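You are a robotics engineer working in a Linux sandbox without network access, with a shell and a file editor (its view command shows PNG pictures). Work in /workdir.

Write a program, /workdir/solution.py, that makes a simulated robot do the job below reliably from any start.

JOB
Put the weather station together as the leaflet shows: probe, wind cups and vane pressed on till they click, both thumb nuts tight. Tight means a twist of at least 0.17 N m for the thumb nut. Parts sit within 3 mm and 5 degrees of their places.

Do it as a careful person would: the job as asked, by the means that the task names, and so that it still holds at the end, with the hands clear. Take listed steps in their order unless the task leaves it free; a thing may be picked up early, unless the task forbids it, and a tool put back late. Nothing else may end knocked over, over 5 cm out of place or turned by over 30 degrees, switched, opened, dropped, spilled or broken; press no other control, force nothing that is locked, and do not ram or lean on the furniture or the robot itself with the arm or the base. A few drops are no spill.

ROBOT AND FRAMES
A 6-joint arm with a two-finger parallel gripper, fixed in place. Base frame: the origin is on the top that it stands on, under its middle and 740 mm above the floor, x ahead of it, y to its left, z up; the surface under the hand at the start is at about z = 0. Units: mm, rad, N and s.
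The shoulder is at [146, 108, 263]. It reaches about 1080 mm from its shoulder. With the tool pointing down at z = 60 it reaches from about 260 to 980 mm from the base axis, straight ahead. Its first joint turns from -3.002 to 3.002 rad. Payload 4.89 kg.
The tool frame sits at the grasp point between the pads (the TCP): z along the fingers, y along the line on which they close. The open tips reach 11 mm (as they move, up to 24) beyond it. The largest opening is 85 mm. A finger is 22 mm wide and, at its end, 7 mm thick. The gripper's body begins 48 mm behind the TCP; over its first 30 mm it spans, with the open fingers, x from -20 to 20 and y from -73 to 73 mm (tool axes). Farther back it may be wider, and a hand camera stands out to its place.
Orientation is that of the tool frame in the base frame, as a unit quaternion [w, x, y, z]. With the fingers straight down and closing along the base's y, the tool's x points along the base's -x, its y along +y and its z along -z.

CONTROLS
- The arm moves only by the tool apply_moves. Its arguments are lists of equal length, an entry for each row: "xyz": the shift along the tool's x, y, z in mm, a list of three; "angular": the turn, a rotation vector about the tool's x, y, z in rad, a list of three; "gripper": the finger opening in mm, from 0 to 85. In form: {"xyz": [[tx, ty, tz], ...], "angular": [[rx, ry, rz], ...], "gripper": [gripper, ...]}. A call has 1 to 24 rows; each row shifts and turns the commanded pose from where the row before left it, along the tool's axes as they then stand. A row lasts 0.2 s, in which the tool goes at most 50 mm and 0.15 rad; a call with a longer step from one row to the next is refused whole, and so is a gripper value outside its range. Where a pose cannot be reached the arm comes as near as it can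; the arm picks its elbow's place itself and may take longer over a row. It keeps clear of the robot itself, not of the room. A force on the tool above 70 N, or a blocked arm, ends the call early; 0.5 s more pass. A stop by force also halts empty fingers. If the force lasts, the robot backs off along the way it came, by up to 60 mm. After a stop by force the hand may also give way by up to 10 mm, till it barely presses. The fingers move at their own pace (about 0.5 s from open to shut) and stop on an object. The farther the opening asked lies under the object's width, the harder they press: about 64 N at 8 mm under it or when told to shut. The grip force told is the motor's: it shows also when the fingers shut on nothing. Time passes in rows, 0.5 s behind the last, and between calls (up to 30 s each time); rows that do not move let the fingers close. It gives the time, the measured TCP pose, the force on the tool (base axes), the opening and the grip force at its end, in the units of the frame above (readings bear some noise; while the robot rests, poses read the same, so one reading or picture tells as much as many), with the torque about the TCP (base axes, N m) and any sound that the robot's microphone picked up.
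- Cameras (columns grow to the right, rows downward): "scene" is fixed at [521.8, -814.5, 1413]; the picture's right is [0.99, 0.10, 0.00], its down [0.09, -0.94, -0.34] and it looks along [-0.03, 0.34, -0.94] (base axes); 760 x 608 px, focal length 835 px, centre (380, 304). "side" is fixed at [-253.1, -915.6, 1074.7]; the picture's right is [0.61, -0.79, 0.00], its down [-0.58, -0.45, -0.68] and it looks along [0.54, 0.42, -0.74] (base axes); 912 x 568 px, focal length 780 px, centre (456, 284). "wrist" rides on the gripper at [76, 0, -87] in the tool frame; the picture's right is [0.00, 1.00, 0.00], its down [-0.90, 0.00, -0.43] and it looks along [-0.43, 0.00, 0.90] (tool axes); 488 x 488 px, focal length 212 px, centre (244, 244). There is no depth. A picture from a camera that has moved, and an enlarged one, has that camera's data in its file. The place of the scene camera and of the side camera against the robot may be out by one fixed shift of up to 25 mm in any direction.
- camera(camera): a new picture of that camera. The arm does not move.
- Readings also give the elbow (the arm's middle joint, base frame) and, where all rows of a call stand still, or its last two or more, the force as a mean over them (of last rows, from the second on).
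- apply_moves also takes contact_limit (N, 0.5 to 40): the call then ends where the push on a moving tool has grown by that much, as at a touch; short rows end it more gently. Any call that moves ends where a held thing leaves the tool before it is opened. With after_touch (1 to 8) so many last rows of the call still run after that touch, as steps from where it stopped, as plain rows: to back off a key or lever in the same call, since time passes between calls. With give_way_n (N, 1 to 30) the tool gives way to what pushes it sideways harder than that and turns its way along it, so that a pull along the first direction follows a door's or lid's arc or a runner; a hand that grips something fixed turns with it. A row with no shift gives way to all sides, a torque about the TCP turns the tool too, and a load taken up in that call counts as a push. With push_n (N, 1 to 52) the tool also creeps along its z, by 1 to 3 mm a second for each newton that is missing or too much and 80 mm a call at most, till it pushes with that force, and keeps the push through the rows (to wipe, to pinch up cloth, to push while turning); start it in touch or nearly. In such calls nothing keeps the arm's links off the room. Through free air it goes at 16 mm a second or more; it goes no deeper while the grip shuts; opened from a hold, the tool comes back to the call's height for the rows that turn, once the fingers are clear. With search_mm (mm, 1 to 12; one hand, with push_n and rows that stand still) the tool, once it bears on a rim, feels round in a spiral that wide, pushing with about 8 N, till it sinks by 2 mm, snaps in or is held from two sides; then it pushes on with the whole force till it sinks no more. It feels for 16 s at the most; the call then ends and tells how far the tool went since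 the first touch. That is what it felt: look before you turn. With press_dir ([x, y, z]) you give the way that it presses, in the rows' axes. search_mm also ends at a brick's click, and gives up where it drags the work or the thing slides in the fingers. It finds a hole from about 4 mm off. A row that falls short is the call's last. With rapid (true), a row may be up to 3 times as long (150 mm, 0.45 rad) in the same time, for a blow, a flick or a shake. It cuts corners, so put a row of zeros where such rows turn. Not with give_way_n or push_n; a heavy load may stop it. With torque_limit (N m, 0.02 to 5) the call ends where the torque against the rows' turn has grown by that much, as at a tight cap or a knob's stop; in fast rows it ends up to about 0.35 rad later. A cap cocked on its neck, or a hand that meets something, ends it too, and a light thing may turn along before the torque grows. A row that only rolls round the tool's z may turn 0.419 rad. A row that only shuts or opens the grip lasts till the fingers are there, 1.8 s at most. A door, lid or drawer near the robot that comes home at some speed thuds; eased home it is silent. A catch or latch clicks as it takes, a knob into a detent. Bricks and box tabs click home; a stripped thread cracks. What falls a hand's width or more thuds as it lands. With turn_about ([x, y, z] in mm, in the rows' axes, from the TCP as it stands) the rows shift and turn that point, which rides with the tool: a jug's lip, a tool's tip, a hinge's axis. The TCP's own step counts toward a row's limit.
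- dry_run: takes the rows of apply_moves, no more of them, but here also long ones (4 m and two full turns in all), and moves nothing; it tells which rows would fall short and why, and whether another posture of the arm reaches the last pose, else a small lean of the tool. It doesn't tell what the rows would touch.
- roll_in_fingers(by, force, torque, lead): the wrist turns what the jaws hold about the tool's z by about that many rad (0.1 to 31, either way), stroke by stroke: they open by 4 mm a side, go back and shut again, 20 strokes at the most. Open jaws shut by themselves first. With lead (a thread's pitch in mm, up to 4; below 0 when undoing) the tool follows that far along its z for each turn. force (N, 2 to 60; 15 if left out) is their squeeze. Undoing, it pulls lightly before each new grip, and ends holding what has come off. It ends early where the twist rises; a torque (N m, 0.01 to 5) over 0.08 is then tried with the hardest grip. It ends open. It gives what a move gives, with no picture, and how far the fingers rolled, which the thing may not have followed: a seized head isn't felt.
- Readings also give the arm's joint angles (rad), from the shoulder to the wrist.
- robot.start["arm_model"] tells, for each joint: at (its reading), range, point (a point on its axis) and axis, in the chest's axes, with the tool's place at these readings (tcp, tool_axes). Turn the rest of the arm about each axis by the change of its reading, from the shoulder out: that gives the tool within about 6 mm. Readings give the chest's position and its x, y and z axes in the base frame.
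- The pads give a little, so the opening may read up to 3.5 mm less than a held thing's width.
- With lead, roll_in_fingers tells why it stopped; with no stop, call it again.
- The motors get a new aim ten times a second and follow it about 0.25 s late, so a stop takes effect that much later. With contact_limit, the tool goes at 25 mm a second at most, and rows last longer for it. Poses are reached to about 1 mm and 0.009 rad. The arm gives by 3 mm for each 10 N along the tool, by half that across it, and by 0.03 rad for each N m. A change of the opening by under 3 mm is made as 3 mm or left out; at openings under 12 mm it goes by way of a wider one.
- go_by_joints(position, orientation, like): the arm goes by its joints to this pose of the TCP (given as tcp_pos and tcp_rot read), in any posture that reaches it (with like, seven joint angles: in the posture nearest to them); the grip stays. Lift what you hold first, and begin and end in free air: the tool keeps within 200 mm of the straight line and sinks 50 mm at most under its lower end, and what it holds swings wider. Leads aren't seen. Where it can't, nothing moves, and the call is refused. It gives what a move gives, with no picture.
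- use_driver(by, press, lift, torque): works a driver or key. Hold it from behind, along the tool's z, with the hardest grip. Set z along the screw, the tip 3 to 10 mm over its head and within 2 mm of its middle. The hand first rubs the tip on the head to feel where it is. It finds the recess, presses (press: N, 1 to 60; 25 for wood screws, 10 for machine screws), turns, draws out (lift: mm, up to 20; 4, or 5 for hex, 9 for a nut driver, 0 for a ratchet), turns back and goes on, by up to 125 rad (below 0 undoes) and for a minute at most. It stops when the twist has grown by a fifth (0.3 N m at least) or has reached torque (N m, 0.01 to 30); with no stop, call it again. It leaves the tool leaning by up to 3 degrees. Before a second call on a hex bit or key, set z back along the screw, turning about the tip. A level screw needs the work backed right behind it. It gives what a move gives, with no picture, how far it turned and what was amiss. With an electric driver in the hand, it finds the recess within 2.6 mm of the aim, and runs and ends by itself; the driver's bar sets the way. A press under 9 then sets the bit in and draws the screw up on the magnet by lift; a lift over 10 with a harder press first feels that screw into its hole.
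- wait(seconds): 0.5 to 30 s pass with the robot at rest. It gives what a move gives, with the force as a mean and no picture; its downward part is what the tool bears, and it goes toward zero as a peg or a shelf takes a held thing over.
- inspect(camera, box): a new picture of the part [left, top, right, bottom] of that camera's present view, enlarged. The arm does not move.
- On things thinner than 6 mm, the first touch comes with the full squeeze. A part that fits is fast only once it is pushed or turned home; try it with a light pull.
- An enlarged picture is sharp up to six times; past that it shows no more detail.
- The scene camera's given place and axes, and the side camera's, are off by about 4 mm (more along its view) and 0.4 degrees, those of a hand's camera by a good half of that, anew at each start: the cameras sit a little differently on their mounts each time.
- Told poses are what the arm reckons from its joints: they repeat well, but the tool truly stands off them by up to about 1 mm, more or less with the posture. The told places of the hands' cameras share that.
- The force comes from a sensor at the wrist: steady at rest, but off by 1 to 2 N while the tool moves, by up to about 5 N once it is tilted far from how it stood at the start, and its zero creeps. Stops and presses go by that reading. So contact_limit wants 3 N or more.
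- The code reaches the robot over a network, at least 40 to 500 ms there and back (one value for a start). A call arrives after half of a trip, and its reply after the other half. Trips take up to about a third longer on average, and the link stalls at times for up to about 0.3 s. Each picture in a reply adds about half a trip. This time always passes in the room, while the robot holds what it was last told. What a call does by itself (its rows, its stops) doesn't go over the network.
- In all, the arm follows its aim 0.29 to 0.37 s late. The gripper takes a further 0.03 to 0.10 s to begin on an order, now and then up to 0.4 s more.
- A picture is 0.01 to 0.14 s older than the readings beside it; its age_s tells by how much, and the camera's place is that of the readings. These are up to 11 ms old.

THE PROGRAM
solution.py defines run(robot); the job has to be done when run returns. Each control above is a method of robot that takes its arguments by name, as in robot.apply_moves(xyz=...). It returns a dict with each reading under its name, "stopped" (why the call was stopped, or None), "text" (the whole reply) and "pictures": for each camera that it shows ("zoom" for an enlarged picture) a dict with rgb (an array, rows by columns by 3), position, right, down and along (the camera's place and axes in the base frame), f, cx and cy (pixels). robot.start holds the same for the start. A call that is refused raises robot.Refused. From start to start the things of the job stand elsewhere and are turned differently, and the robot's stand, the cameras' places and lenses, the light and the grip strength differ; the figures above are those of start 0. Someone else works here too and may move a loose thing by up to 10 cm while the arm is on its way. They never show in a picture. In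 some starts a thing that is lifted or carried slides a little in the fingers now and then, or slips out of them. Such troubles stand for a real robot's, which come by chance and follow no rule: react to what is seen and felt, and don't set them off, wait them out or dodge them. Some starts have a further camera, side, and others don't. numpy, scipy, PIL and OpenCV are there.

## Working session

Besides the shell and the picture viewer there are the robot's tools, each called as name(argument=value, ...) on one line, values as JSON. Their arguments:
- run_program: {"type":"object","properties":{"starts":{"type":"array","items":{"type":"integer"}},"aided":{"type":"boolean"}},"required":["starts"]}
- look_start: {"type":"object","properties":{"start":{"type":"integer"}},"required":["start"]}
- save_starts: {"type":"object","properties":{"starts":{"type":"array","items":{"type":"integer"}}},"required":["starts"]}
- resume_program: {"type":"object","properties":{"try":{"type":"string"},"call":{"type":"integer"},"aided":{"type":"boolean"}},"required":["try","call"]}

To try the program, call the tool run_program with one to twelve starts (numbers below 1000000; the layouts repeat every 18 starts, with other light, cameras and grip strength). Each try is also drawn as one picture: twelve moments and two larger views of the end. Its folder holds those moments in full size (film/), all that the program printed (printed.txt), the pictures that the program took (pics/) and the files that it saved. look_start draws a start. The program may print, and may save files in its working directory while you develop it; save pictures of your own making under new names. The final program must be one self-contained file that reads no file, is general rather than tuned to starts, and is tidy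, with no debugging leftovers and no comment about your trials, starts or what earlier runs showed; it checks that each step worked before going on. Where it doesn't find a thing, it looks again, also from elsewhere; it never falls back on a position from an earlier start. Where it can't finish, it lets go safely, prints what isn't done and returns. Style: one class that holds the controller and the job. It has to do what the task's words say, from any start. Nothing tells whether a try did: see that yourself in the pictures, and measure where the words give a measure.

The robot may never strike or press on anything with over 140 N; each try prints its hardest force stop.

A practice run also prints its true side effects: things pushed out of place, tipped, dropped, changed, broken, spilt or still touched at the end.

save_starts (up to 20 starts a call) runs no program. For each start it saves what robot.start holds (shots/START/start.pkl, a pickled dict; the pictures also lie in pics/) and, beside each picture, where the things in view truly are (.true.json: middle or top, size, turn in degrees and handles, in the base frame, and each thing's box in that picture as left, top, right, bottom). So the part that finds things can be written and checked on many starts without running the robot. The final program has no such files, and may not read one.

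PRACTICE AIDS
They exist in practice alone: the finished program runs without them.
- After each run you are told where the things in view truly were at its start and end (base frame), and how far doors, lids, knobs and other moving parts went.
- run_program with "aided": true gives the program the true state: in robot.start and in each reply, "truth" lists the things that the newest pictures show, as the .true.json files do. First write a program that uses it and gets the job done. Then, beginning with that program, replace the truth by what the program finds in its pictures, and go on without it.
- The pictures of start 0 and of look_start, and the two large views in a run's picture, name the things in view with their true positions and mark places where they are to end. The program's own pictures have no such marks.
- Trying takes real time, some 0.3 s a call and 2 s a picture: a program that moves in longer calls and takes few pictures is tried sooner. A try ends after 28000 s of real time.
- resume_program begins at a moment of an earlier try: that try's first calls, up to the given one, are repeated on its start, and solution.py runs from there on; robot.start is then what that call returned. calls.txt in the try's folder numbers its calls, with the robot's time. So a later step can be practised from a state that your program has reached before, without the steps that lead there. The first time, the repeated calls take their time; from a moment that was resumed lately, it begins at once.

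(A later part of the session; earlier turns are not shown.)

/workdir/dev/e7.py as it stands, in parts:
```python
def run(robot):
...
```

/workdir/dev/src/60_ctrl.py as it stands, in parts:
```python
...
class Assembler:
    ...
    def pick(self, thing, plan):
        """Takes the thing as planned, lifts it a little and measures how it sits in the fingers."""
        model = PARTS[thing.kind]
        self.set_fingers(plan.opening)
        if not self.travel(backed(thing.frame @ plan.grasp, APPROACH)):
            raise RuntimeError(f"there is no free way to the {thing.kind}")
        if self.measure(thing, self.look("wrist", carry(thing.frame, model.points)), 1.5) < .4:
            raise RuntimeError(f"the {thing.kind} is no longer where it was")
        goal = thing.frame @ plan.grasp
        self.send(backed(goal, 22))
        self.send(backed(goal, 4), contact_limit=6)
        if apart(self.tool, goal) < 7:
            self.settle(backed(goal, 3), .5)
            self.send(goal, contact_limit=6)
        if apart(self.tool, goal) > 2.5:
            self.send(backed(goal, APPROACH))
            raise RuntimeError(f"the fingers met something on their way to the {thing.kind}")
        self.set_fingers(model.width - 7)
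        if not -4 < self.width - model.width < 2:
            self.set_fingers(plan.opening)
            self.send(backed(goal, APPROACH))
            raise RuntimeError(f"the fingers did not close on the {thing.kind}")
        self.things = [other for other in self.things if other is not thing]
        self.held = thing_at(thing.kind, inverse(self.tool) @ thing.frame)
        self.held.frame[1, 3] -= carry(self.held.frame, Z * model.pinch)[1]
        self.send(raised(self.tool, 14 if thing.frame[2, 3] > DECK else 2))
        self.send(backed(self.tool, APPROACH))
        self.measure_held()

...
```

```bash
cd /workdir && sed -n 283,356p dev/src/60_ctrl.py; cat dev/src/25_arm.py dev/src/50_plan.py
```

```text
        view = self.look()
        found = [thing for thing in self.update_things(view, point, 190) if thing.kind == kind]
        for thing in sorted(found, key=lambda thing: norm(middle_of(thing) - point)):
            if self.measure(thing, self.look("wrist", carry(thing.frame, PARTS[kind].points)), 3) > .4:
                return thing
        return None

    def find(self, kind):
        """A loose thing of this kind, measured closely: looked for where it was seen, then everywhere."""
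        for again in (False, True):
            if again:
                self.update_things(self.survey(), middle_of(self.station), 900)
            for guess in sorted((thing for thing in self.things if thing.kind == kind), key=lambda thing: -thing.score):
                thing = self.sight(kind, middle_of(guess))
                if thing:
                    return thing
        for x, y in product((40, -200, 280, -440, 520), (-130, 130)):
            thing = self.sight(kind, carry(self.station.frame, (x, y, 0)))
            if thing:
                return thing
        raise RuntimeError(f"no loose {kind} is to be seen")

    # ------------------------------------------------------------ taking things

    def plan(self, thing, targets, rise):
        """The best way to take a thing and bring it down, from `rise` above, to one of these (pose, cost) targets."""
        model, solids = PARTS[thing.kind], self.obstacles(without=thing)
        picks = list(grasps(thing, self.table()))
        options = sorted((pick_cost + cost + 3 * (PI - lean_of(target @ inverse(thing.frame) @ tool)) ** 2, k, n)
                         for k, (tool, pick_cost) in enumerate(picks) for n, (target, cost) in enumerate(targets))

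        @lru_cache(None)
        def taking(k):
            path = [joints_for(backed(picks[k][0], distance)) for distance in (0, 15, 30, APPROACH)]
            ways = [(crowding(self.room(path, model.width + spare, solids + shape_of(thing))) + cost, model.width + spare)
                    for spare, cost in ((18, 0), (10, .3))]
            return min(ways)[0] + strain(path[0]) + strain(path[-1]), min(ways)[1]

        best, lowest = None, 50
        for cost, k, n in options:
            if cost > lowest:
                break
            if cost + taking(k)[0] > lowest:
                continue
            grasp, target = inverse(thing.frame) @ picks[k][0], targets[n][0]
            path = [joints_for(raised(target @ grasp, height)) for height in np.arange(0, rise + 55, 10)]
            path += [joints_for(backed(target @ grasp, distance)) for distance in (20, APPROACH)]
            cost += taking(k)[0] + strain(path[0]) + strain(path[-3])
            if cost < lowest:
                cost += crowding(min(self.room(path, model.width + spare, solids) for spare in (0, 10)))
            if cost < lowest:
                best, lowest = SimpleNamespace(grasp=grasp, opening=taking(k)[1], target=target), cost
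        return best

    def pick(self, thing, plan):
        """Takes the thing as planned, lifts it a little and measures how it sits in the fingers."""
        model = PARTS[thing.kind]
        self.set_fingers(plan.opening)
        if not self.travel(backed(thing.frame @ plan.grasp, APPROACH)):
            raise RuntimeError(f"there is no free way to the {thing.kind}")
        if self.measure(thing, self.look("wrist", carry(thing.frame, model.points)), 1.5) < .4:
            raise RuntimeError(f"the {thing.kind} is no longer where it was")
        goal = thing.frame @ plan.grasp
        self.send(backed(goal, 22))
        self.send(backed(goal, 4), contact_limit=6)
        if apart(self.tool, goal) < 7:
            self.settle(backed(goal, 3), .5)
            self.send(goal, contact_limit=6)
        if apart(self.tool, goal) > 2.5:
            self.send(backed(goal, APPROACH))
            raise RuntimeError(f"the fingers met something on their way to the {thing.kind}")
        self.set_fingers(model.width - 7)
        if not -4 < self.width - model.width < 2:
            self.set_fingers(plan.opening)


# ---------------------------------------------------------------- the robot

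SHOULDER = np.array([60., 0, 263])
JOINT_LOW = np.array([-2.967, -1.658, .035, -1.152, -2.967, -3.054])
JOINT_HIGH = np.array([2.967, 1.955, 2.81, 4.765, 2.967, 3.054])
DOWN = spin(Y, PI)
CAMERA = pose((76, 0, -87)) @ spin(Y, -.445) @ spin(Z, PI / 2)
STAND = [solid((0, 108), 8, half=(139, 170), at=(19, -45, 0)), solid((100, 330), 80, at=X * 60),
         solid((100, 1000), 50, at=(-90, -172, 0))]


def links(joints):
    """The frames of the arm's links, the tool's last."""
    upper = pose(SHOULDER, Z * joints[0]) @ spin(Y, joints[1])
    fore = upper @ pose(Z * 425, Y * joints[2])
    wrist = fore @ pose((0, 134, 392), -Y * joints[3])
    hand = wrist @ pose(X * 100, -X * (joints[4] - PI / 2))
    return upper, fore, wrist, hand, hand @ pose(Z * -242, Y * PI) @ spin(Z, joints[5])


def joints_for(tool):
    """The joint angles that give this pose in the working posture, or None."""
    centre = tool[:3, 3] - 242 * tool[:3, 2] - SHOULDER
    if norm(centre[:2]) < 180:
        return None
    swing = np.arctan2(centre[1], centre[0]) - np.arcsin(134 / norm(centre[:2]))
    back = spin(Z, -swing)
    along, centre = carry(back, tool[:3, 2]), carry(back, centre)
    pitch = np.arctan2(-along[0], -along[2])
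    ahead, up = centre[0] - 100 * np.cos(pitch), centre[2] + 100 * np.sin(pitch)
    bend = (ahead ** 2 + up ** 2 - 425 ** 2 - 392 ** 2) / (2 * 425 * 392)
    if abs(bend) > np.cos(.16):
        return None
    elbow = np.arccos(bend)
    lift = np.arctan2(ahead, up) - np.arctan2(392 * np.sin(elbow), 425 + 392 * bend)
    joints = np.array([swing, lift, elbow, lift + elbow - pitch, PI / 2 - np.arcsin(along[1]), 0])
    joints[5] = yaw_of(inverse(links(joints)[-1]) @ tool)
    return joints if (joints > JOINT_LOW + .05).all() and (joints < JOINT_HIGH - .05).all() else None


def tip_reach(opening):
    """How far the finger tips stand beyond the TCP."""
    return 24.1 - 13 * (abs(opening - 10) / 75) ** 2.3


def balls(start, end, radius, count):
    return np.c_[np.linspace(start, end, count), np.linspace(*np.broadcast_to(radius, 2), count)]


def moved(frame, spheres):
    return np.c_[carry(frame, spheres[:, :3]), spheres[:, 3]]


def linkage(opening):
    """The half gap and the tips' height, and where a finger's knuckle and crank joints stand, in the tool frame."""
    gap, tip = opening / 2, tip_reach(opening)
    return gap, tip, np.array([0, gap + 25.7, tip - 51]), np.array([0, 56 + gap / 7, -64 - gap / 1.85])


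def hand_shape(opening):
    """The fingers and the palm as solids in the tool frame: what hides things from the hand camera."""
    gap, tip, knuckle, crank = linkage(opening)
    half = [solid((tip - 38, tip), 0, half=(11, 3.8), at=Y * (gap + 3.8)),
            solid((tip - 40, tip - 9), 0, half=(7.5, 3), at=Y * (gap + 10)),
            bar((0, gap + 8, tip - 38), (0, 15, -85), 0, half=(19.5, 8)),
            bar((0, gap + 10, tip - 34), knuckle, 0, half=(14, 8)), bar(knuckle - (0, 3, -7), crank, 0, half=(14, 8))]
    return half + placed(spin(Z, PI), half) + [solid((-100, -62), 0, half=(30, 40))]


@lru_cache
def hand_balls(opening):
    """Balls (x, y, z, radius) that fill the fingers, the gripper's body and the camera, in the tool frame."""
    gap, tip, knuckle, crank = linkage(opening)
    half = [balls((x, gap + 3.5, tip - 3), (x, gap + 5, tip - 36), (3.6, 5), 8) for x in (-8, 0, 8)]
    half += [balls((x, gap + 9, tip - 13), (x, gap + 10, tip - 34), 4.5, 5) for x in (-3, 3)]
    half += [balls((x, gap + 10, tip - 41), knuckle + X * x, 8.5, 4) for x in (-6, 6)]
    half += [balls((x, gap + 7.7, tip - 44.5), (x, 13.2, -77.5), 8, 6) for x in (-13, 0, 13)]
    half += [balls(knuckle, crank, 10.5, 5), balls(crank, (0, 25, -72), (11, 24), 3), balls((0, 10, -70), (0, 10, -70), 24, 1)]
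    if opening < 20:
        half += [balls((x, 0, tip - 12), (x, 0, -60), 8, 9) for x in (-6, 6)]
    half = np.vstack(half)
    return np.vstack([half, half * (1, -1, 1, 1), balls(Z * -105, Z * -150, 45, 3),
                      balls((-40, 0, -104), (-40, 0, -84), 23, 2), balls((50, 0, -112), (50, 0, -112), 26, 1),
                      balls((82, -12, -99), (82, 12, -99), 27, 3)])


def arm_balls(joints):
    """Balls that fill the arm's links beyond the shoulder, with room to spare, in the base frame."""
    upper, fore, wrist, hand, _ = links(joints)
    return np.vstack([moved(upper, UPPER_ARM), moved(fore, FOREARM), moved(wrist, WRIST), moved(hand, FLANGE)])


UPPER_ARM = balls((0, 138, 40), (0, 138, 425), (55, 62), 12)
FOREARM = balls(Y * 7, (0, 7, 392), (58, 48), 9)
WRIST = np.vstack([balls(Y * -147, Y * -7, 50, 5), balls(X * -10, X * 110, 50, 4)])
FLANGE = balls(Z * 20, Z * -70, 48, 3)


def clearance(spheres, solids):
    """The narrowest gap between these balls and these solids, up to 40 mm."""
    least = 40.
    for body in solids:
        size = np.hypot(norm(body.half) + body.r.max(), np.ptp(body.z) / 2)
        middle = body.frame[:3, 3] + body.frame[:3, 2] * body.z.mean()
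        near = spheres[norm(spheres[:, :3] - middle) - spheres[:, 3] < size + least]
        if len(near):
            least = min(least, (-depth_in(body, near[:, :3]) - near[:, 3]).min())
    return least


# ---------------------------------------------------------------- ways of taking and viewing things

def grasps(thing, table):
    """The tool poses from which the fingers can take a thing where it lies, with a cost for each."""
    model = PARTS[thing.kind]
    sides = (PI / 2, -PI / 2) if model.period == PI else np.arange(24) * PI / 12
    lying = lean_of(thing.frame) > 1
    leans = np.radians([30, 37, 44, 51, 58, 75, 90, 105, 120, 135] if lying else [6, 12, 18, 25, 32])
    for side, lean in product(sides, [0, *leans, *-leans]):
        tool = thing.frame @ pose(Z * model.pinch, Z * side) @ spin(Y, lean) @ DOWN
        tool = backed(tool, tip_reach(model.width) - model.bite)
        slant, roll = PI - lean_of(tool), abs(tool[2, 1])
        if slant > 1 or roll > .52:
            continue
        tips = [(x, y * (model.width / 2 + 7), tip_reach(model.width)) for x in (-11, 11) for y in (-1, 1)]
        up = unit(Z - tool[2, 1] * tool[:3, 1])
        tool = pose(up * max(0, table + 1.2 - carry(tool, tips)[:, 2].min()) / up[2]) @ tool
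        if carry(inverse(thing.frame) @ tool, tips)[:, 2].min() < model.pinch + 5 or lying:
            yield tool, 2 * roll + slant ** 2 * (1 if lying else 6)


def facing_point(facing, target, distance):
    """The tool pose, turned as `facing`, whose camera sees the target from this distance, clear of the fingers."""
    return pose(target - carry(facing @ CAMERA, unit(np.array([0, -.32, 1])) * distance)) @ facing


def viewpoints(target, distance):
    """Tool poses from which the hand camera looks down at a point, with a cost for each."""
    across = np.cross(unit((target - SHOULDER) * (1, 1, 0)), Z)
    for lean, yaw in product((0, .25, -.25, .5, -.5, .75), np.arange(12) * PI / 6):
        yield facing_point(spin(across, lean) @ spin(Z, yaw) @ DOWN, target, distance), 4 * abs(lean)


def lifted(tool, height, outward):
    """The joints for this pose raised to a height and moved outward, or as near to that as the arm reaches."""
    way = unit((tool[:3, 3] - SHOULDER) * (1, 1, 0))
    for shift in (0, -40, 40, -80, 80, -130, 130, -200, -280, -400):
        joints = joints_for(pose(way * (outward + shift) + Z * max(0, height - tool[2, 3])) @ tool)
        if joints is not None and joints[1] > -.38:
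            return joints
    return None


def sweep(stops):
    """Joint angles in small steps along straight lines in joint space, pausing at each stop."""
    path = [stops[0]]
    for start, end in zip(stops, stops[1:]):
        if np.abs(end - start).max() > .008:
            count = max(np.abs(end - start).max() / .11, apart(links(start)[-1], links(end)[-1]) / 32)
            path += [*np.linspace(start, end, int(count) + 2)[1:], end]
    return path + [stops[-1]]


def strain(joints):
    """A cost for postures near the ends of the arm's reach or of its joints' ranges."""
    if joints is None or abs(joints[4] - PI / 2) > 1.25 or joints[1] < -.38:
        return 99
    return 3 * max(0, .5 - joints[2]) + 8 * max(0, -.05 - joints[1]) + .04 * joints[5] ** 2 + 2 * max(0, abs(joints[5]) - 2.7)


def crowding(gap):
    """A cost for passing things closely."""
    return 99 if gap < 1.5 else .15 * max(0, 8 - gap) + .6 * max(0, 4 - gap)
```

```bash
cd /workdir && cat dev/src/30_vision.py dev/src/40_detect.py
```

```text
# ---------------------------------------------------------------- pictures and edges

def make_view(picture, fix=np.eye(4)):
    """A picture with its camera; `fix` is the camera's true pose in its told frame."""
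    told = pose(picture["position"], Rotation.from_matrix(
        np.array([picture["right"], picture["down"], picture["along"]]).T).as_rotvec())
    return SimpleNamespace(rgb=np.ascontiguousarray(picture["rgb"][..., :3]), told=told, frame=told @ fix,
                           f=picture["f"], centre=np.array([picture["cx"], picture["cy"]]) - .5,
                           shown=np.ones(picture["rgb"].shape[:2], np.float32), hiders=[], slopes={})


def project(view, points, frame=None):
    local = carry(inverse(view.frame if frame is None else frame), points)
    return view.centre + view.f * local[..., :2] / np.maximum(local[..., 2:], 1)


def back_project(view, pixels, height):
    """Where the rays through these pixels meet the level plane at this height."""
    flat = (np.asarray(pixels, float) - view.centre) / view.f
    rays = np.concatenate([flat, np.ones(flat.shape[:-1] + (1,))], -1) @ view.frame[:3, :3].T
    return view.frame[:3, 3] + rays * (height - view.frame[2, 3]) / np.minimum(rays[..., 2:], -1e-3)


def in_picture(view, pixels, border=2):
    return ((pixels >= border) & (pixels < np.array(view.rgb.shape[1::-1]) - border - 1)).all(-1)


def edge_strength(view, pixels, normals, tones, blur):
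    """The step of colour across the normals at these pixels (rows: edges, columns: trial places)."""
    if blur not in view.slopes:
        image = cv2.GaussianBlur(np.sqrt(view.rgb.astype(np.float32) + 6) * 16, (0, 0), blur)
        view.slopes[blur] = [cv2.Sobel(image, cv2.CV_32F, dx, 1 - dx, ksize=1) * 1.25 * blur for dx in (1, 0)]
    maps = pixels.astype(np.float32)
    normals = normals.astype(np.float32)
    step = sum(cv2.remap(slope, maps, None, cv2.INTER_LINEAR) * normals[..., i, None]
               for i, slope in enumerate(view.slopes[blur]))
    signed = np.maximum(-tones[:, None] * step.mean(-1), 0)
    return np.where(tones[:, None] == 0, np.sqrt((step ** 2).mean(-1)), signed)


def visible_edges(view, solids, frame):
    """The edge samples of a shape that the view shows, with their pixels and normals there."""
    eye = carry(inverse(frame), view.frame[:3, 3])
    rows = edges_of(solids, eye)
    index = np.flatnonzero(in_picture(view, project(view, carry(frame, rows[:, :3])), 4))
    index = index[in_sight(rows[index, :3], eye, solids)]
    index = index[in_sight(carry(frame, rows[index, :3]), view.frame[:3, 3], view.hiders, 1.)]
    rows = rows[index]
    pixels, ahead, outward = (project(view, carry(frame, rows[:, :3] + .2 * shift))
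                              for shift in (0, rows[:, 3:6], rows[:, 6:9]))
    normals = unit((ahead - pixels)[:, ::-1] * (1, -1))
    normals *= np.where((normals * (outward - pixels)).sum(1) < 0, -1, 1)[:, None]
    scale = view.f / norm(rows[:, :3] - eye)
    return SimpleNamespace(points=rows[:, :3], tones=rows[:, 9], pixels=pixels, normals=normals, scale=scale,
                           index=index, eye=eye)


def match_edges(view, solids, frame, reach):
    """Moves each visible edge sample to the best colour step within `reach` mm across it."""
    seen = visible_edges(view, solids, frame)
    seen.weight = np.zeros(len(seen.points))
    if len(seen.points):
        span = max(3, int(reach * np.median(seen.scale) + 1.5))
        offsets = np.arange(-span, span + 1.)
        trial = seen.pixels[:, None] + seen.normals[:, None] * offsets[:, None]
        step = edge_strength(view, trial, seen.normals[:, None], seen.tones, 1.2)
        peak = (step[:, 1:-1] >= step[:, :-2]) & (step[:, 1:-1] > step[:, 2:])
        merit = peak * np.sqrt(step[:, 1:-1]) * np.exp(-.6 * (offsets[1:-1] / span) ** 2)
        best, row = merit.argmax(1) + 1, np.arange(len(step))
        left, middle, right = step[row, best - 1], step[row, best], step[row, best + 1]
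        shift = offsets[best] + np.clip(.5 * (left - right) / np.minimum(left - 2 * middle + right, -1e-6), -1, 1)
        seen.pixels = seen.pixels + seen.normals * shift[:, None]
        seen.weight = peak[row, best - 1] * np.clip((middle - 3) / 22, 0, 1)
    return seen


def fit_edges(views, solids, locate, spread, slack):
    """Fits parameters, zero at first and good to `spread`, to the edges in the views.

    locate(parameters, view) gives the poses of the shape and of the camera; at first the edges lie within
    `slack` mm of their places. Returns the parameters and the share of the edges that were found in place.
    """
    spread = np.array(spread, float)
    guess, share = np.zeros(len(spread)), 0.
    for reach in np.geomspace(1.3 * slack, .5, 4 + int(np.log2(slack))):
        matches = []
        for view in views:
            frame, camera = locate(guess * spread, view)
            matches.append(match_edges(SimpleNamespace(**{**vars(view), "frame": camera}), solids, frame, reach))
        weight = np.concatenate([seen.weight for seen in matches])
        if (weight > 0).sum() < 12:
            return guess * spread, 0.

        def misses(values):
            out = []
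            for each, seen in zip(views, matches):
                shape, camera = locate(values * spread, each)
                off = project(each, carry(shape, seen.points), camera) - seen.pixels
                out.append((off * seen.normals).sum(1) / seen.scale)
            return np.concatenate(out)

        miss, grain = misses(guess), 1 / np.concatenate([seen.scale for seen in matches])
        slope = np.array([misses(guess + 1e-3 * way) - miss for way in np.eye(len(guess))]).T * 1e3
        step = np.zeros(len(guess))
        for width in reach * np.array([1, .6, .4, .3, .25, .25]):
            trust = weight / (1 + ((miss + slope @ step) / np.maximum(width, grain / 2)) ** 2) ** 2 / .3 ** 2
            matrix = slope.T @ (trust[:, None] * slope) + np.eye(len(guess))
            step = -np.linalg.solve(matrix, slope.T @ (trust * miss) + guess)
        guess = guess + step
        share = np.mean((weight > .1) & (np.abs(miss + slope @ step) < np.maximum(.3, grain)))
    return guess * spread, share


# ---------------------------------------------------------------- finding things by colour and outline

def blank_out(view, spheres, solids):
    """Marks the pixels that these balls and solids cover as showing nothing of use."""
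    for ball, pixel in zip(spheres, project(view, spheres[:, :3])):
        depth = (ball[:3] - view.frame[:3, 3]) @ view.frame[:3, 2]
        if depth > ball[3]:
            cv2.circle(view.shown, tuple(pixel.astype(int)), int(ball[3] * view.f / depth), 0, -1)
    for body in solids:
        if carry(inverse(view.frame), corners(body))[:, 2].min() > 30:
            cv2.fillConvexPoly(view.shown, cv2.convexHull(project(view, corners(body)).astype(np.int32)), 0)


def colour_maps(view):
    """Which pixels have each of the parts' colours, judged against the blue table round them."""
    image = cv2.GaussianBlur(view.rgb.astype(np.float32), (0, 0), .6) + 6
    red, green, blue = cv2.split(image)
    warmth, hue = (red - blue) / (red + blue), (green - blue) / np.maximum(red - blue, 1)
    bare = (warmth < -.16) & (blue > green) & (view.shown > 0)
    if bare.mean() < .01:
        bare = warmth <= np.percentile(warmth, 5)
    bare &= blue > .6 * np.percentile(blue[bare], 60)
    usual = np.median(image[bare], 0)
    for _ in range(3):
        weight = bare.astype(np.float32)
        table = ((cv2.blur(image * weight[..., None], (81, 81)) + .02 * usual)
                 / (cv2.blur(weight, (81, 81))[..., None] + .02))
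        redder, greener, light = cv2.split(image / table)
        tint = np.log(redder / light)
        bare = (tint < .14) & (warmth < -.08) & (light > .65) & (view.shown > 0)
    grey = (warmth > -.22) & (warmth < .07) & (tint > .17)
    white = grey & (greener > 1.15)
    black = (light < .52) & (warmth < .1) & (red < .42 * table[..., 2])
    maps = {"shown": view.shown > 0, "table": (tint < .2) & (warmth < -.08) & ~black, "black": black, "white": white,
            "collar": white, "dark": ~white & (light < .9), "bore": ~white & (light < .7),
            "paper": grey & (red > .42 * table[..., 2]),
            "steel": (warmth < .1) & (tint > .15), "cell": ~white & (warmth < -.08),
            "red": (warmth > .12) & (hue < .17), "orange": (warmth > .06) & (hue > .17) & (hue < .62),
            "brass": (warmth > .045) & (hue > .55) & (hue < 1.6)}
    return {name: mask * view.shown for name, mask in maps.items()}


def overhead(view, maps, centre, radius, pixel):
    """The colour maps as a camera at the same place would see them looking straight down."""
    eye = view.frame[:3, 3]
    size = int(2 * radius / pixel)
    top = SimpleNamespace(frame=pose(eye, X * PI), f=eye[2] / pixel, pixel=pixel,
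                          centre=size / 2 + (eye[:2] - centre[:2]) * (1, -1) / pixel)
    ground = back_project(top, np.stack(np.meshgrid(np.arange(size), np.arange(size)), -1), 0)
    source = project(view, ground).astype(np.float32)
    blur = max(.3, .4 * pixel * view.f / norm(eye - centre))
    top.maps = {name: cv2.remap(cv2.GaussianBlur(mask, (0, 0), blur), source, None, cv2.INTER_LINEAR)
                for name, mask in maps.items()}
    return top


def template(top, kind, frame):
    """The regions of each colour that a part covers, and the table round it; with their upper left pixel."""
    shape = PARTS[kind].shape
    hulls = carry(frame, PARTS[kind].hulls)
    outlines = project(top, hulls)
    ring = int(np.clip(PARTS[kind].radius / 7, 7, 30) / top.pixel)
    low = np.floor(outlines.min((0, 1))).astype(int) - ring - 2
    high = np.ceil(outlines.max((0, 1))).astype(int) + ring + 3
    names = sorted({body.colour for body in shape if body.colour})
    canvas = np.zeros(np.minimum(high - low, 400)[::-1], np.uint8)
    for k in np.argsort(hulls[..., 2].max(1).round(1), kind="stable"):
        label = 2 + names.index(shape[k].colour) if shape[k].colour else 1
        cv2.fillConvexPoly(canvas, cv2.convexHull(((outlines[k] - low) * 16).astype(np.int32)), label, shift=4)
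    away = cv2.distanceTransform((canvas == 0).astype(np.uint8), cv2.DIST_L2, 3)
    regions = {name: canvas == 2 + k for k, name in enumerate(names)}
    regions["table"] = (away > 0) & (away <= ring)
    return {name: mask.astype(np.float32) for name, mask in regions.items() if mask.any()}, low


def slide_template(top, kind, frame, reach):
    """The best score of a part shifted by up to `reach` mm on the table, and its pose there."""
    regions, low = template(top, kind, frame)
    colour, span = PARTS[kind].colour, int(reach / top.pixel) + 1
    if colour not in regions or "table" not in regions:
        return 0., frame
    size = tuple(int(n) + 2 * span for n in regions["table"].shape[::-1])

    def share(name, region):
        window = cv2.warpAffine(top.maps[name], np.c_[np.eye(2), span - low], size)
        return np.clip(cv2.matchTemplate(window, region, cv2.TM_CCORR) / region.sum(), 0, 1)

    ring = regions.pop("table")
    shown = np.maximum(share("shown", ring), .5)
    score = np.minimum(share("table", ring) / shown / .6, 1) * np.maximum(1 - share(colour, ring) / shown, 0) ** 1.5
    for name, region in regions.items():
        shown = share("shown", region)
        agrees = share(name, region) / np.maximum(shown, .6)
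        score = score * (agrees * (.85 + .15 * shown) if name == colour else .3 + .7 * agrees)
    row, column = np.unravel_index(score.argmax(), score.shape)
    shift = np.array([column - span, span - row, 0]) * top.pixel
    return score[row, column], pose(shift * (1 - carry(frame, PARTS[kind].middle)[2] / top.frame[2, 3])) @ frame


def seeds(top, kind, count):
    """Places where the part's colour is dense and there is table round it."""
    model = PARTS[kind]
    size = int(model.radius / top.pixel) | 1
    lure = cv2.GaussianBlur(top.maps[model.colour], (0, 0), size / 2.5)
    lure *= cv2.blur(top.maps["table"], (3 * size, 3 * size)) ** (1 if kind == "leaflet" else 3)
    for _ in range(count):
        _, best, _, spot = cv2.minMaxLoc(lure)
        if best < .012:
            return
        yield back_project(top, spot, carry(model.rests[0], model.middle)[2])
        cv2.circle(lure, spot, size, 0, -1)


def best_pose(top, kind, spot, suits):
    """The score and pose of the best way in which a part can lie near this spot."""
    model = PARTS[kind]

    def turned(frame, angle):
        pivot = pose(carry(frame, model.middle))
        return pivot @ spin(Z, angle) @ inverse(pivot) @ frame

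    def best_of(frames, reach):
        return max((slide_template(top, kind, frame, reach) for frame in frames if suits(frame)),
                   key=lambda result: result[0], default=(0, None))

    frames = []
    for rest in model.rests:
        start = pose((spot - carry(rest, model.middle)) * (1, 1, 0)) @ rest
        period = model.period if rest[2, 2] > .99 else 2 * PI
        frames += [turned(start, angle) for angle in np.arange(0, max(period, .1), PI / 12)]
    score, frame = best_of(frames, .6 * model.radius)
    for step in (.09, .03):
        if score > .2 and len(frames) > 1:
            score, frame = best_of([turned(frame, k * step) for k in range(-2, 3)], 2 * step * model.radius)
    return score, frame


def outline(view, thing):
    """The pixels that a thing covers in a view."""
    mask = np.zeros(view.shown.shape, np.uint8)
    for body, points in zip(PARTS[thing.kind].shape, project(view, carry(thing.frame, PARTS[thing.kind].hulls))):
        if body.colour:
            cv2.fillConvexPoly(mask, cv2.convexHull(points.round().astype(np.int32)), 1)
    return mask > 0


def detect(view, kinds, centre, radius, suits=lambda frame: True):
    """The things of these kinds that a view shows within `radius` of a point, best first."""
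    maps, tops, found, kept = colour_maps(view), {}, [], []
    for kind in kinds:
        pixel = {"leaflet": 8, "station": 4}.get(kind, 2.5 if PARTS[kind].radius > 40 else 1.5)
        if pixel not in tops:
            tops[pixel] = overhead(view, maps, centre, radius + 50 * pixel, pixel)
        for spot in seeds(tops[pixel], kind, 9 if PARTS[kind].colour in ("white", "black") else 5):
            if norm((spot - centre)[:2]) < radius + PARTS[kind].radius:
                score, frame = best_pose(tops[pixel], kind, spot, suits)
                if score > .38:
                    found.append(thing_at(kind, frame, score))
    claimed = np.zeros(view.shown.shape, bool)
    for thing in sorted(found, key=lambda thing: -thing.score):
        mask = outline(view, thing)
        if (mask & claimed).sum() < .15 * mask.sum():
            claimed |= mask
            kept.append(thing)
    return [thing for thing in kept if norm((middle_of(thing) - centre)[:2]) < radius]
```

```bash
cd /workdir && cat dev/mk.sh dev/hooks.py dev/e6.py dev/t_plan.py dev/load.py dev/sub.py dev/fm.py; ls; ls runs 2>/dev/null | tail -30
```

```text
#!/bin/sh
cd /workdir; cat dev/src/*.py $* > solution.py; python3 -m py_compile solution.py


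# ================= dev hooks
import pickle, time, os
_fit=fit_edges; _N=[0]; _LOG=[]
def fit_edges(views,solids,locate,spread,slack):
    v,share=_fit(views,solids,locate,spread,slack)
    import inspect as _i
    who=_i.stack()[1].function
    for view in views[:4]:
        frame,cam=locate(v,view); w=SimpleNamespace(**{**vars(view),'frame':cam})
        im=view.rgb.copy(); s=visible_edges(w,solids,frame); m=match_edges(w,solids,frame,.5)
        for p,q,wt,sc in zip(s.pixels,m.pixels,m.weight,m.scale):
            ok=wt>.1 and norm(p-q)/sc<max(.3,1/sc)
            cv2.circle(im,tuple((p*8).astype(int)),10,(0,255,0) if ok else (255,0,255),-1,cv2.LINE_AA,3)
        cv2.putText(im,f'{_N[0]} {who} {share:.2f}',(4,16),0,.55,(255,255,0),2)
        cv2.imwrite(f'fit{_N[0]:03d}.jpg',im[...,::-1]); _N[0]+=1
    log(f'  fit{_N[0]-1} {who} {share:.2f}',np.round(v[:3],2),np.round(v[3:6],3),np.round(v[6:],3) if len(v)>6 else '')
    return v,share
def log(*a):
    with open('log.txt','a') as f: print(*a,file=f)
class Spy:
    def __init__(s,r): s._r=r; s.start=r.start; s.Refused=r.Refused; s.n=0; s.last=r.start
    def __getattr__(s,name):
        f=getattr(s._r,name)
        def g(**k):
            r=f(**k); s.n+=1; s.last=r
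            if name not in('camera','inspect'):
                o={a:b for a,b in k.items() if a not in('xyz','angular','gripper')}
                if r.get('stopped') or 'heard' in r or name!='apply_moves':
                    log(f"  #{s.n} t{r.get('t')} {name} {o} z{r.get('tcp_pos')} F{r.get('ft_force')} T{r.get('torque')} w{r.get('gripper_width')} stop={str(r.get('stopped')).replace('the force on the tool changed by as much as was asked','TOUCH').split(';')[0]}",{a:b for a,b in r.items() if a not in KNOWN and not a.startswith('stopped')})
            return r
        return g
KNOWN={'t','tcp_pos','tcp_rot','ft_force','torque','gripper_width','gripper_force','joint angles','elbow',"joints allow a turn about the tool's z of",'stopped','text','pictures','truth','chest position','chest axes'}
def truths(A,kind):
    T=A.robot.last.get('truth') or []
    if isinstance(T,dict): T=T['things']
    return [(t['centre'],t['yaw'],t['tilt']) for t in T if t['name'].split()[-1]==kind]
def keep(A,name):
    A.ncall=A.robot.n; d={k:v for k,v in vars(A).items() if k!='robot' and not callable(v)}
    pickle.dump(d,open(f'state_{name}.pkl','wb')); log('STATE',name,'call',A.robot.n)
def begin(robot):
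    if 'scene' in robot.start.get('pictures',{}) and robot.start.get('t',1)==0: return Assembler(Spy(robot)),None
    run_,name=open('/workdir/dev/resume.txt').read().split()
    A=Assembler.__new__(Assembler); vars(A).update(pickle.load(open(f'/workdir/runs/{run_}/state_{name}.pkl','rb'))); A.robot=Spy(robot); A.robot.n=A.ncall if hasattr(A,'ncall') else 0
    return A,name


# full job with logging; FAST skips the run-down of the nuts
FAST=True
def _wrap(name):
    f=getattr(Assembler,name)
    def g(self,*a,**k):
        t0=time.time()
        if name=='fit': keep(self,f's{a[0]}')
        log(f'>{name}',*[getattr(x,'name',getattr(x,'kind',x if isinstance(x,str) else '')) for x in a],f'#{self.robot.n}')
        try: r=f(self,*a,**k)
        except Exception as e:
            log(f'!{name}',repr(e)[:200]); raise
        if name=='check_part': log('  misfit',np.round(self.misfit(STEPS[len(self.fitted)-1],self.fitted[-1].frame),3),'clicked',self.clicked)
        if name=='find': log('  at',middle_of(r).round(),'r',norm((middle_of(r)-SHOULDER)[:2]).round())
        if name=='pick': log('  width',self.width,'lean',np.degrees(PI-lean_of(self.tool)).round())
        if name=='prepare': log('  station',self.station.frame[:3,3].round(1),np.degrees(yaw_of(self.station.frame)).round(1),[(t.kind,middle_of(t)[:2].round().tolist(),round(float(t.score),2)) for t in self.things+[self.leaflet] if t])
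        if name in('fit','prepare'): log(f'  real {time.time()-t0:.0f}')
        return r
    setattr(Assembler,name,g)
for _n in 'prepare fit find pick put_down set_on press check_part press_home tighten recover survey nudge'.split():
    if hasattr(Assembler,_n): _wrap(_n)
def run(robot):
    A,at=begin(robot)
    if FAST:
        fit0=Assembler.fit
        def fit(self,index,step):
            if step.kind=='nut':
                step=SimpleNamespace(**{**vars(step),'fastening':None,'seat':raised(step.seat,step.rest),'rest':0,'rise':step.rise-step.rest})
                STEPS[index]=step
            fit0(self,index,step)
        Assembler.fit=fit
    if at:
        A.prepare=lambda:None; first=int(at[1:]); f1=A.fit
        A.fit=lambda i,s: f1(i,s) if i>=first else None
    try: A.work()
    except Exception:
        import traceback; log(traceback.format_exc()[-900:]); print('CRASH')
exec(open('/workdir/dev/load.py').read())
SC=pickle.load(open('/workdir/dev/scenes.pkl','rb'))
def setup(L):
    A=Assembler(SimpleNamespace(start=start(L))); th=[thing_at(t.kind,t.frame.copy()) for t in SC[L]]
    A.station=[t for t in th if t.kind=='station'][0]; A.leaflet=([t for t in th if t.kind=='leaflet']+[None])[0]; A.things=[t for t in th if t.kind in LOOSE]
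    if L==9: A.leaflet.frame=pose((337,330,0),Z*np.radians(58))
    if L==4: A.leaflet.frame=pose((20,20,0))@A.leaflet.frame
    return A
if __name__=='__main__':
  for L in eval(sys.argv[1]):
    A=setup(L); out=[]; t0=time.time()
    for st in STEPS:
        c=[t for t in A.things if t.kind==st.kind]
        if not c: out.append(f'{st.kind}:absent'); continue
        t=min(c,key=lambda t:norm(middle_of(t)-middle_of(A.station)))
        p=A.plan(t,A.seats(st),st.entry-st.seat[2,3])
        if p is None:
            n=sum(A.room([joints_for(backed(g,d)) for d in (0,15,30,45)],PARTS[t.kind].width+10,A.obstacles())>1 for g,_ in grasps(t,0))
            out.append(f'{st.kind}:NONE({n})')
        else:
            a,b=np.degrees(PI-lean_of(t.frame@p.grasp)),np.degrees(PI-lean_of(p.target@p.grasp))
            if a>1 or b>1: out.append(f'{st.kind}:{a:.0f}/{b:.0f}'+('' if st.kind not in('probe','vane') else '^' if (p.target@p.grasp)[2,0]>0 else 'v'))
        A.things=[o for o in A.things if o is not t]; A.fitted.append(thing_at(st.kind,st.seat))
    print(L,f'{time.time()-t0:.0f}s',' '.join(out))
import sys,pickle,json,glob,time,os
os.environ['OPENBLAS_NUM_THREADS']='1'
for _f in sorted(glob.glob('/workdir/dev/src/*.py')): exec(compile(open(_f).read(),_f,'exec'))
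sys.path.insert(0,'/workdir/dev'); from mont import mont
NAMES={'base':'station'}
def truth(s):
    T={}
    for k in range(s%18,54,18):
      for f in glob.glob(f'/workdir/shots/{k}/pics/*.true.json'):
        for t in json.load(open(f))['things']:
            n=t['name'].split()[-1]; t['kind']=NAMES.get(n,n)
            if not any(o['kind']==t['kind'] and norm(np.array(o['centre'])-t['centre'])<5 for o in T.values()): T[(n,tuple(t['centre']))]=t
    return list(T.values())
def start(s): return pickle.load(open(f'/workdir/shots/{s}/start.pkl','rb'))
def draw(view,things):
    im=view.rgb.copy()
    for t in things:
        for b in PARTS[t.kind].shape:
            cv2.polylines(im,[cv2.convexHull((project(view,carry(t.frame,corners(b)))*8).astype(np.int32))],True,(255,255,0),1,cv2.LINE_AA,3)
        cv2.putText(im,f"{t.kind[:3]}{getattr(t,'score',0)*100:.0f}",tuple((project(view,middle_of(t))+(8,-8)).astype(int)),0,.45,(255,0,255),1)
    return im
def overlay(view,solids,frame,reach=.5):
    im=view.rgb.copy(); s=visible_edges(view,solids,frame); m=match_edges(view,solids,frame,reach)
    for p,q,w,sc in zip(s.pixels,m.pixels,m.weight,m.scale):
        ok=w>.1 and norm(p-q)/sc<max(.3,1/sc)
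        cv2.circle(im,tuple((p*8).astype(int)),10,(0,255,0) if ok else (255,0,255),-1,cv2.LINE_AA,3)
    return im
def sub(p,*pairs):
    p='/workdir/dev/src/'+p; s=open(p).read()
    for a,b in pairs:
        assert a in s,(p,a[:70])
        s=s.replace(a,b)
    open(p,'w').write(s)
def cut(p,a,b,new):
    p='/workdir/dev/src/'+p; s=open(p).read(); i=s.index(a); j=s.index(b,i) if b else len(s)
    open(p,'w').write(s[:i]+new+s[j:])
import sys,glob,cv2; sys.path.insert(0,'/workdir/dev'); from mont import mont
ims=[]
for spec in sys.argv[3:]:
    run,st,ks=spec.split(':'); d=glob.glob(f'/workdir/runs/{int(run):03d}_start{st}')[0]
    ims+=[cv2.imread(f'{d}/fit{int(k):03d}.jpg') for k in ks.split(',')]
mont([i[...,::-1] for i in ims if i is not None],'/workdir/dev/view/a.png',int(sys.argv[1]),int(sys.argv[2]))
__pycache__
dev
pics
runs
shots
solution.py
start0
002_start4
003_start4
004_start0
005_start0
008_start9
009_start9
010_start0
011_start0
012_start0
013_start0
014_start0
015_start0
016_start0
017_start0
018_start0
019_start0
020_start0
021_start55
021_start56
021_start57
021_start62
022_start56
023_start56
```

```bash
cd /workdir && sed -i 's/st.entry-st.seat\[2,3\]/st.rise/' dev/t_plan.py && (python3 dev/t_plan.py "range(0,9)" > /tmp/p1.txt & python3 dev/t_plan.py "range(9,18)" > /tmp/p2.txt; wait; cat /tmp/p1.txt /tmp/p2.txt); grep -h roll_in runs/019_start0/log.txt | cut -c1-400; ls runs/019_start0 | head -30
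```

```text
Still running in the background as job /tmp/bash_jobs.1000/eaa67a7dd82b (pid 4215).
```

```bash
cd /workdir && for s in 55 56 57 62; do echo == $s; grep -v "^  #" runs/021_start$s/log.txt | awk '/^  fit/{printf "%s:%s ", $2,$3; next} /^>fit/{print ""; printf "%s | ", $2" "$3" "$4; next} /^!/{printf "[%s] ", substr($0,1,60); next}' | sed 's/measure_held/H/g; s/measure/m/g' | cut -c1-330; done
```

```text
== 55
find_leaflet:0.52 m:0.70 calibrate:0.78 register_overview:0.68 find_leaflet:0.83 
probe #20  | m:0.96 m:0.86 H:0.58 m:0.86 H:0.81 m:0.84 H:0.80 m:0.78 m:0.64 m:0.84 m:0.83 m:0.83 m:0.81 m:0.79 
louver plate 1 | m:0.99 m:0.99 H:0.97 m:0.81 H:0.87 m:1.00 
louver plate 2 | m:1.00 m:0.99 H:0.95 m:0.73 H:0.80 m:1.00 
louver plate 3 | m:1.00 m:0.99 H:0.94 m:0.77 H:0.80 m:0.97 
solar lid #233 | m:0.97 m:0.94 H:0.91 m:0.83 H:0.82 m:0.94 
thumb nut 1 | m:0.87 m:0.92 H:1.00 m:0.77 H:1.00 m:0.84 
thumb nut 2 | m:0.76 m:0.82 H:0.82 m:0.85 H:0.92 m:0.72 
rain funnel #322 | m:0.97 m:0.99 H:0.99 m:0.70 H:1.00 m:0.96 
wind cups #356 | m:0.79 m:0.81 H:0.78 m:0.71 H:0.74 m:0.84 m:0.84 
wind vane #414 | m:0.74 m:0.80 H:0.79 m:0.79 H:0.84 m:0.66 
== 56
find_leaflet:0.60 m:0.67 calibrate:0.77 register_overview:0.67 find_leaflet:0.68 
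probe #20  | m:0.97 m:0.93 H:0.98 m:0.85 H:0.81 m:0.80 H:0.93 m:0.78 m:0.79 m:0.84 m:0.87 
louver plate 1 | m:0.93 m:0.98 H:0.90 m:0.91 H:0.83 m:0.95 
louver plate 2 | m:0.98 m:0.99 H:0.87 m:0.91 H:0.82 m:1.00 
louver plate 3 | m:0.93 m:0.00 [!pick RuntimeError('the plate is no longer where it was')] m:0.66 m:0.95 m:1.00 [!pick RuntimeError('the fingers met something on their way t] m:0.72 m:0.94 m:0.99 [!pick RuntimeError('the fingers met something on their way t] m:0.74 m:0.91 m:1.00 [!pick RuntimeError('the fingers met something on 
== 57
find_leaflet:0.46 m:0.74 calibrate:0.71 register_overview:0.59 find_leaflet:0.68 
probe #20  | m:0.94 m:0.73 H:0.77 m:0.69 H:0.81 m:0.90 
louver plate 1 | m:0.93 m:0.99 H:0.94 m:0.84 H:0.79 m:1.00 
louver plate 2 | m:0.96 m:1.00 H:0.93 m:0.85 H:0.81 m:1.00 
louver plate 3 | m:1.00 m:0.97 H:0.94 m:0.83 H:0.55 m:1.00 
solar lid #143 | m:0.99 m:0.99 H:0.97 m:0.86 H:0.92 m:0.94 
thumb nut 1 | m:0.83 m:0.65 H:0.82 m:0.82 H:0.55 m:0.89 
thumb nut 2 | m:0.86 m:0.83 H:0.92 m:0.53 H:0.59 m:0.62 H:0.59 m:0.82 
rain funnel #239 | m:0.94 m:1.00 H:0.91 m:0.87 H:0.94 m:0.98 
wind cups #272 | m:0.85 m:0.84 H:0.78 m:0.18 [!set_on RuntimeError('the station is no longer where it was'] m:0.52 m:0.84 m:0.85 H:0.81 m:0.55 H:0.83 m:0.46 H:0.80 H:0.79 H:0.82 H:0.84 H:0.86 [!set_on RuntimeError('the wind cups does not go on')] m:0.55 m:0.82 m:0.84 H:0.81 m:0.65 H:0.76 m:0.80 m:0.81 m:0.81 m:0.84 m:0.80 m:0.82
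== 62
find_leaflet:0.57 m:0.76 calibrate:0.78 register_overview:0.69 find_leaflet:0.59 
probe #21  | m:0.94 m:0.94 H:0.98 m:0.79 H:0.98 m:0.74 
louver plate 1 | m:0.97 m:0.99 H:0.82 m:0.80 H:0.79 m:0.97 
louver plate 2 | m:0.98 m:0.98 H:0.90 m:0.87 H:0.79 m:1.00 
louver plate 3 | m:0.92 m:0.98 H:0.89 m:0.90 H:0.79 m:0.94 
solar lid #154 | m:0.98 m:0.93 H:0.94 m:0.93 H:0.82 m:0.96 
thumb nut 1 | m:0.73 m:0.71 H:0.79 m:0.89 H:0.51 m:0.85 
thumb nut 2 | m:0.69 m:0.58 H:0.77 m:0.82 H:0.51 m:0.95 
rain funnel #248 | m:0.97 m:0.93 H:0.95 m:0.84 H:0.99 m:0.96 
wind cups #277 | m:0.84 m:0.81 H:0.80 m:0.64 H:0.78 m:0.85 m:0.81 
wind vane #329 | m:0.64 m:0.75 H:0.40 [!pick RuntimeError('the vane does not sit in the fingers as ] m:0.55 m:0.75 m:0.77 [!pick RuntimeError('stopped in row 1: the arm was blocked; t] m:0.79 m:0.73 m:0.88 H:0.43 m:0.47 H:0.69 m:0.39 [!set_on RuntimeError('the station is no longer where it was'] m:0.59 m:0.80 m:0.90 H:0.85 m:0.3
```

```bash
cd /workdir; cat /tmp/bash_jobs.1000/eaa67a7dd82b/rc 2>/dev/null; cat /tmp/bash_jobs.1000/eaa67a7dd82b/stdout; cat /tmp/p1.txt /tmp/p2.txt; ps aux | grep t_plan | head
```

```text
0
0 87s probe:53/37v funnel:6/6 wheel:6/6 vane:44/58v
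1 112s probe:48/44^ wheel:6/6 vane:54/44v
2 80s probe:53/37v plate:6/6 plate:NONE(0) lid:6/6 funnel:6/6 vane:32/75^
3 89s probe:41/51^ plate:18/18 lid:12/12 funnel:6/6 wheel:6/6 vane:40/58v
4 95s probe:53/37v plate:6/6 plate:12/12 plate:6/6 lid:6/6 wheel:12/12 vane:47/51v
5 97s probe:NONE(20) funnel:6/6 wheel:6/6 vane:NONE(18)
6 84s probe:54/37v plate:6/6 plate:6/6 plate:NONE(0) lid:18/18 nut:25/25 funnel:6/6 vane:54/44v
7 70s probe:48/44v plate:NONE(8) plate:6/6 plate:6/6 funnel:6/6 wheel:12/12 vane:23/75^
8 100s probe:53/37v funnel:6/6 wheel:6/6 vane:44/58^
9 73s probe:absent plate:NONE(0) lid:12/12 wheel:18/18 vane:54/44v
10 97s probe:NONE(8) funnel:6/6 vane:32/75^
11 100s probe:53/37v plate:NONE(5) plate:6/6 plate:6/6 lid:6/6 wheel:18/18 vane:57/44v
12 70s probe:53/37v plate:32/32 funnel:6/6 wheel:6/6 vane:54/44v
13 91s probe:48/51^ plate:18/18 funnel:6/6 wheel:6/6 vane:24/90^
14 85s probe:48/44v plate:6/6 plate:6/6 funnel:6/6 vane:23/90^
15 84s probe:53/37v plate:6/6 plate:6/6 lid:NONE(0) funnel:6/6 wheel:6/6 vane:57/44v
16 79s probe:35/58^ plate:NONE(6) plate:12/12 nut:6/6 funnel:6/6 wheel:18/18 vane:40/58^
17 83s probe:48/51^ plate:25/25 lid:NONE(0) funnel:6/6 wheel:12/12 vane:11/90^
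  #182 t437.6 roll_in_fingers {'by': 12.6, 'force': 15, 'torque': 0.25, 'lead': 1} z[460.5, -281.4, 150.8] F[0.3, 0.1, -0.1] T[-0.01, 0.04, 0.0] w35.5 stop=None {'mean force': [0.44, 0.15, -0.13], 'fingers rolled': 12.601, 'strokes': 6}
  #184 t489.2 roll_in_fingers {'by': 12.6, 'force': 15, 'torque': 0.25, 'lead': 1} z[460.7, -280.9, 149.7] F[0.2, -0.4, -0.2] T[0.06, 0.02, -0.01] w35.5 stop=None {'mean force': [0.35, -0.37, -0.29], 'fingers rolled': 12.601, 'strokes': 6}
  #186 t545.9 roll_in_fingers {'by': 12.6, 'force': 15, 'torque': 0.25, 'lead': 1} z[460.9, -281.0, 147.7] F[0.2, -0.3, 0.0] T[0.06, 0.02, -0.02] w35.5 stop=the twist at the wrist rose to the torque asked for {'mean force': [0.28, -0.18, 0.1], 'fingers rolled': 11.729, 'strokes': 7}
  #188 t558.5 roll_in_fingers {'by': 12.6, 'force': 15, 'torque': 0.25, 'lead': 1} z[460.8, -280.9, 147.8] F[0.6, -0.4, 0.0] T[0.07, 0.08, 0.0] w35.5 stop=the twist at the wrist rose to the torque asked for {'mean force': [0.41, -0.42, -0.02], 'fingers rolled': 0.017, 'strokes': 2}
calls.txt
film
film.png
fit000.jpg
fit001.jpg
fit002.jpg
fit003.jpg
fit004.jpg
fit005.jpg
fit006.jpg
fit007.jpg
fit008.jpg
fit009.jpg
fit010.jpg
fit011.jpg
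fit012.jpg
fit013.jpg
fit014.jpg
fit015.jpg
fit016.jpg
fit017.jpg
fit018.jpg
fit019.jpg
log.txt
pics
printed.txt
solution.py
state_done2.pkl
state_done3.pkl
state_done4.pkl
0 87s probe:53/37v funnel:6/6 wheel:6/6 vane:44/58v
1 112s probe:48/44^ wheel:6/6 vane:54/44v
2 80s probe:53/37v plate:6/6 plate:NONE(0) lid:6/6 funnel:6/6 vane:32/75^
3 89s probe:41/51^ plate:18/18 lid:12/12 funnel:6/6 wheel:6/6 vane:40/58v
4 95s probe:53/37v plate:6/6 plate:12/12 plate:6/6 lid:6/6 wheel:12/12 vane:47/51v
5 97s probe:NONE(20) funnel:6/6 wheel:6/6 vane:NONE(18)
6 84s probe:54/37v plate:6/6 plate:6/6 plate:NONE(0) lid:18/18 nut:25/25 funnel:6/6 vane:54/44v
7 70s probe:48/44v plate:NONE(8) plate:6/6 plate:6/6 funnel:6/6 wheel:12/12 vane:23/75^
8 100s probe:53/37v funnel:6/6 wheel:6/6 vane:44/58^
9 73s probe:absent plate:NONE(0) lid:12/12 wheel:18/18 vane:54/44v
10 97s probe:NONE(8) funnel:6/6 vane:32/75^
11 100s probe:53/37v plate:NONE(5) plate:6/6 plate:6/6 lid:6/6 wheel:18/18 vane:57/44v
12 70s probe:53/37v plate:32/32 funnel:6/6 wheel:6/6 vane:54/44v
13 91s probe:48/51^ plate:18/18 funnel:6/6 wheel:6/6 vane:24/90^
14 85s probe:48/44v plate:6/6 plate:6/6 funnel:6/6 vane:23/90^
15 84s probe:53/37v plate:6/6 plate:6/6 lid:NONE(0) funnel:6/6 wheel:6/6 vane:57/44v
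16 79s probe:35/58^ plate:NONE(6) plate:12/12 nut:6/6 funnel:6/6 wheel:18/18 vane:40/58^
17 83s probe:48/51^ plate:25/25 lid:NONE(0) funnel:6/6 wheel:12/12 vane:11/90^
agent     4276  0.0  0.0   4320  2676 ?        S    22:15   0:00 grep t_plan
```

```bash
cd /workdir
timeout 300 python3 -c "
import sys,cProfile,pstats
sys.argv=['x','[0]']
cProfile.run(open('dev/t_plan.py').read(),'/tmp/prof')
pstats.Stats('/tmp/prof').sort_stats('cumtime').print_stats(22)
" 2>&1 | cut -c1-150 | tail -34; nproc; uptime
```

```text
0 115s probe:53/37v funnel:6/6 wheel:6/6 vane:44/58v
Mon Dec 28 22:17:20 2026    /tmp/prof

         59840708 function calls (59729755 primitive calls) in 115.424 seconds

   Ordered by: cumulative time
   List reduced from 2243 to 22 due to restriction <22>

   ncalls  tottime  percall  cumtime  percall filename:lineno(function)
    391/1    0.007    0.000  115.429  115.429 {built-in method builtins.exec}
       10    0.289    0.029  114.601   11.460 /workdir/dev/src/60_ctrl.py:307(plan)
     9212    0.785    0.000  104.780    0.011 /workdir/dev/src/60_ctrl.py:81(room)
124481/28453    0.051    0.000   91.192    0.003 {built-in method builtins.min}
    10986    0.036    0.000   91.167    0.008 /workdir/dev/src/60_ctrl.py:332(<genexpr>)
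     9036   25.254    0.003   79.849    0.009 /workdir/dev/src/25_arm.py:101(clearance)
  1871137    1.603    0.000   37.291    0.000 /workdir/dev/src/10_geom.py:62(norm)
  5528521   30.954    0.000   30.954    0.000 {method 'reduce' of 'numpy.ufunc' objects}
   193299    3.810    0.000   19.536    0.000 /workdir/dev/src/25_arm.py:14(links)
  1454369    3.036    0.000   16.369    0.000 /workdir/dev/src/10_geom.py:22(pose)
      944    0.032    0.000   14.506    0.015 /workdir/dev/src/60_ctrl.py:314(taking)
    73360    0.237    0.000   13.879    0.000 /workdir/dev/src/25_arm.py:89(arm_balls)
  1454369    9.413    0.000    9.413    0.000 {Rodrigues}
    46679    1.399    0.000    8.200    0.000 /workdir/dev/src/25_arm.py:23(joints_for)
   366800    0.593    0.000    7.537    0.000 /workdir/dev/src/25_arm.py:52(moved)
   100942    2.673    0.000    6.709    0.000 /workdir/dev/src/10_geom.py:147(depth_in)
   837752    0.448    0.000    5.587    0.000 {method 'mean' of 'numpy.ndarray' objects}
   435508    0.561    0.000    5.416    0.000 /workdir/dev/src/10_geom.py:30(spin)


2
 22:17:20 up  3:35,  0 users,  load average: 0.96, 1.27, 1.06
```

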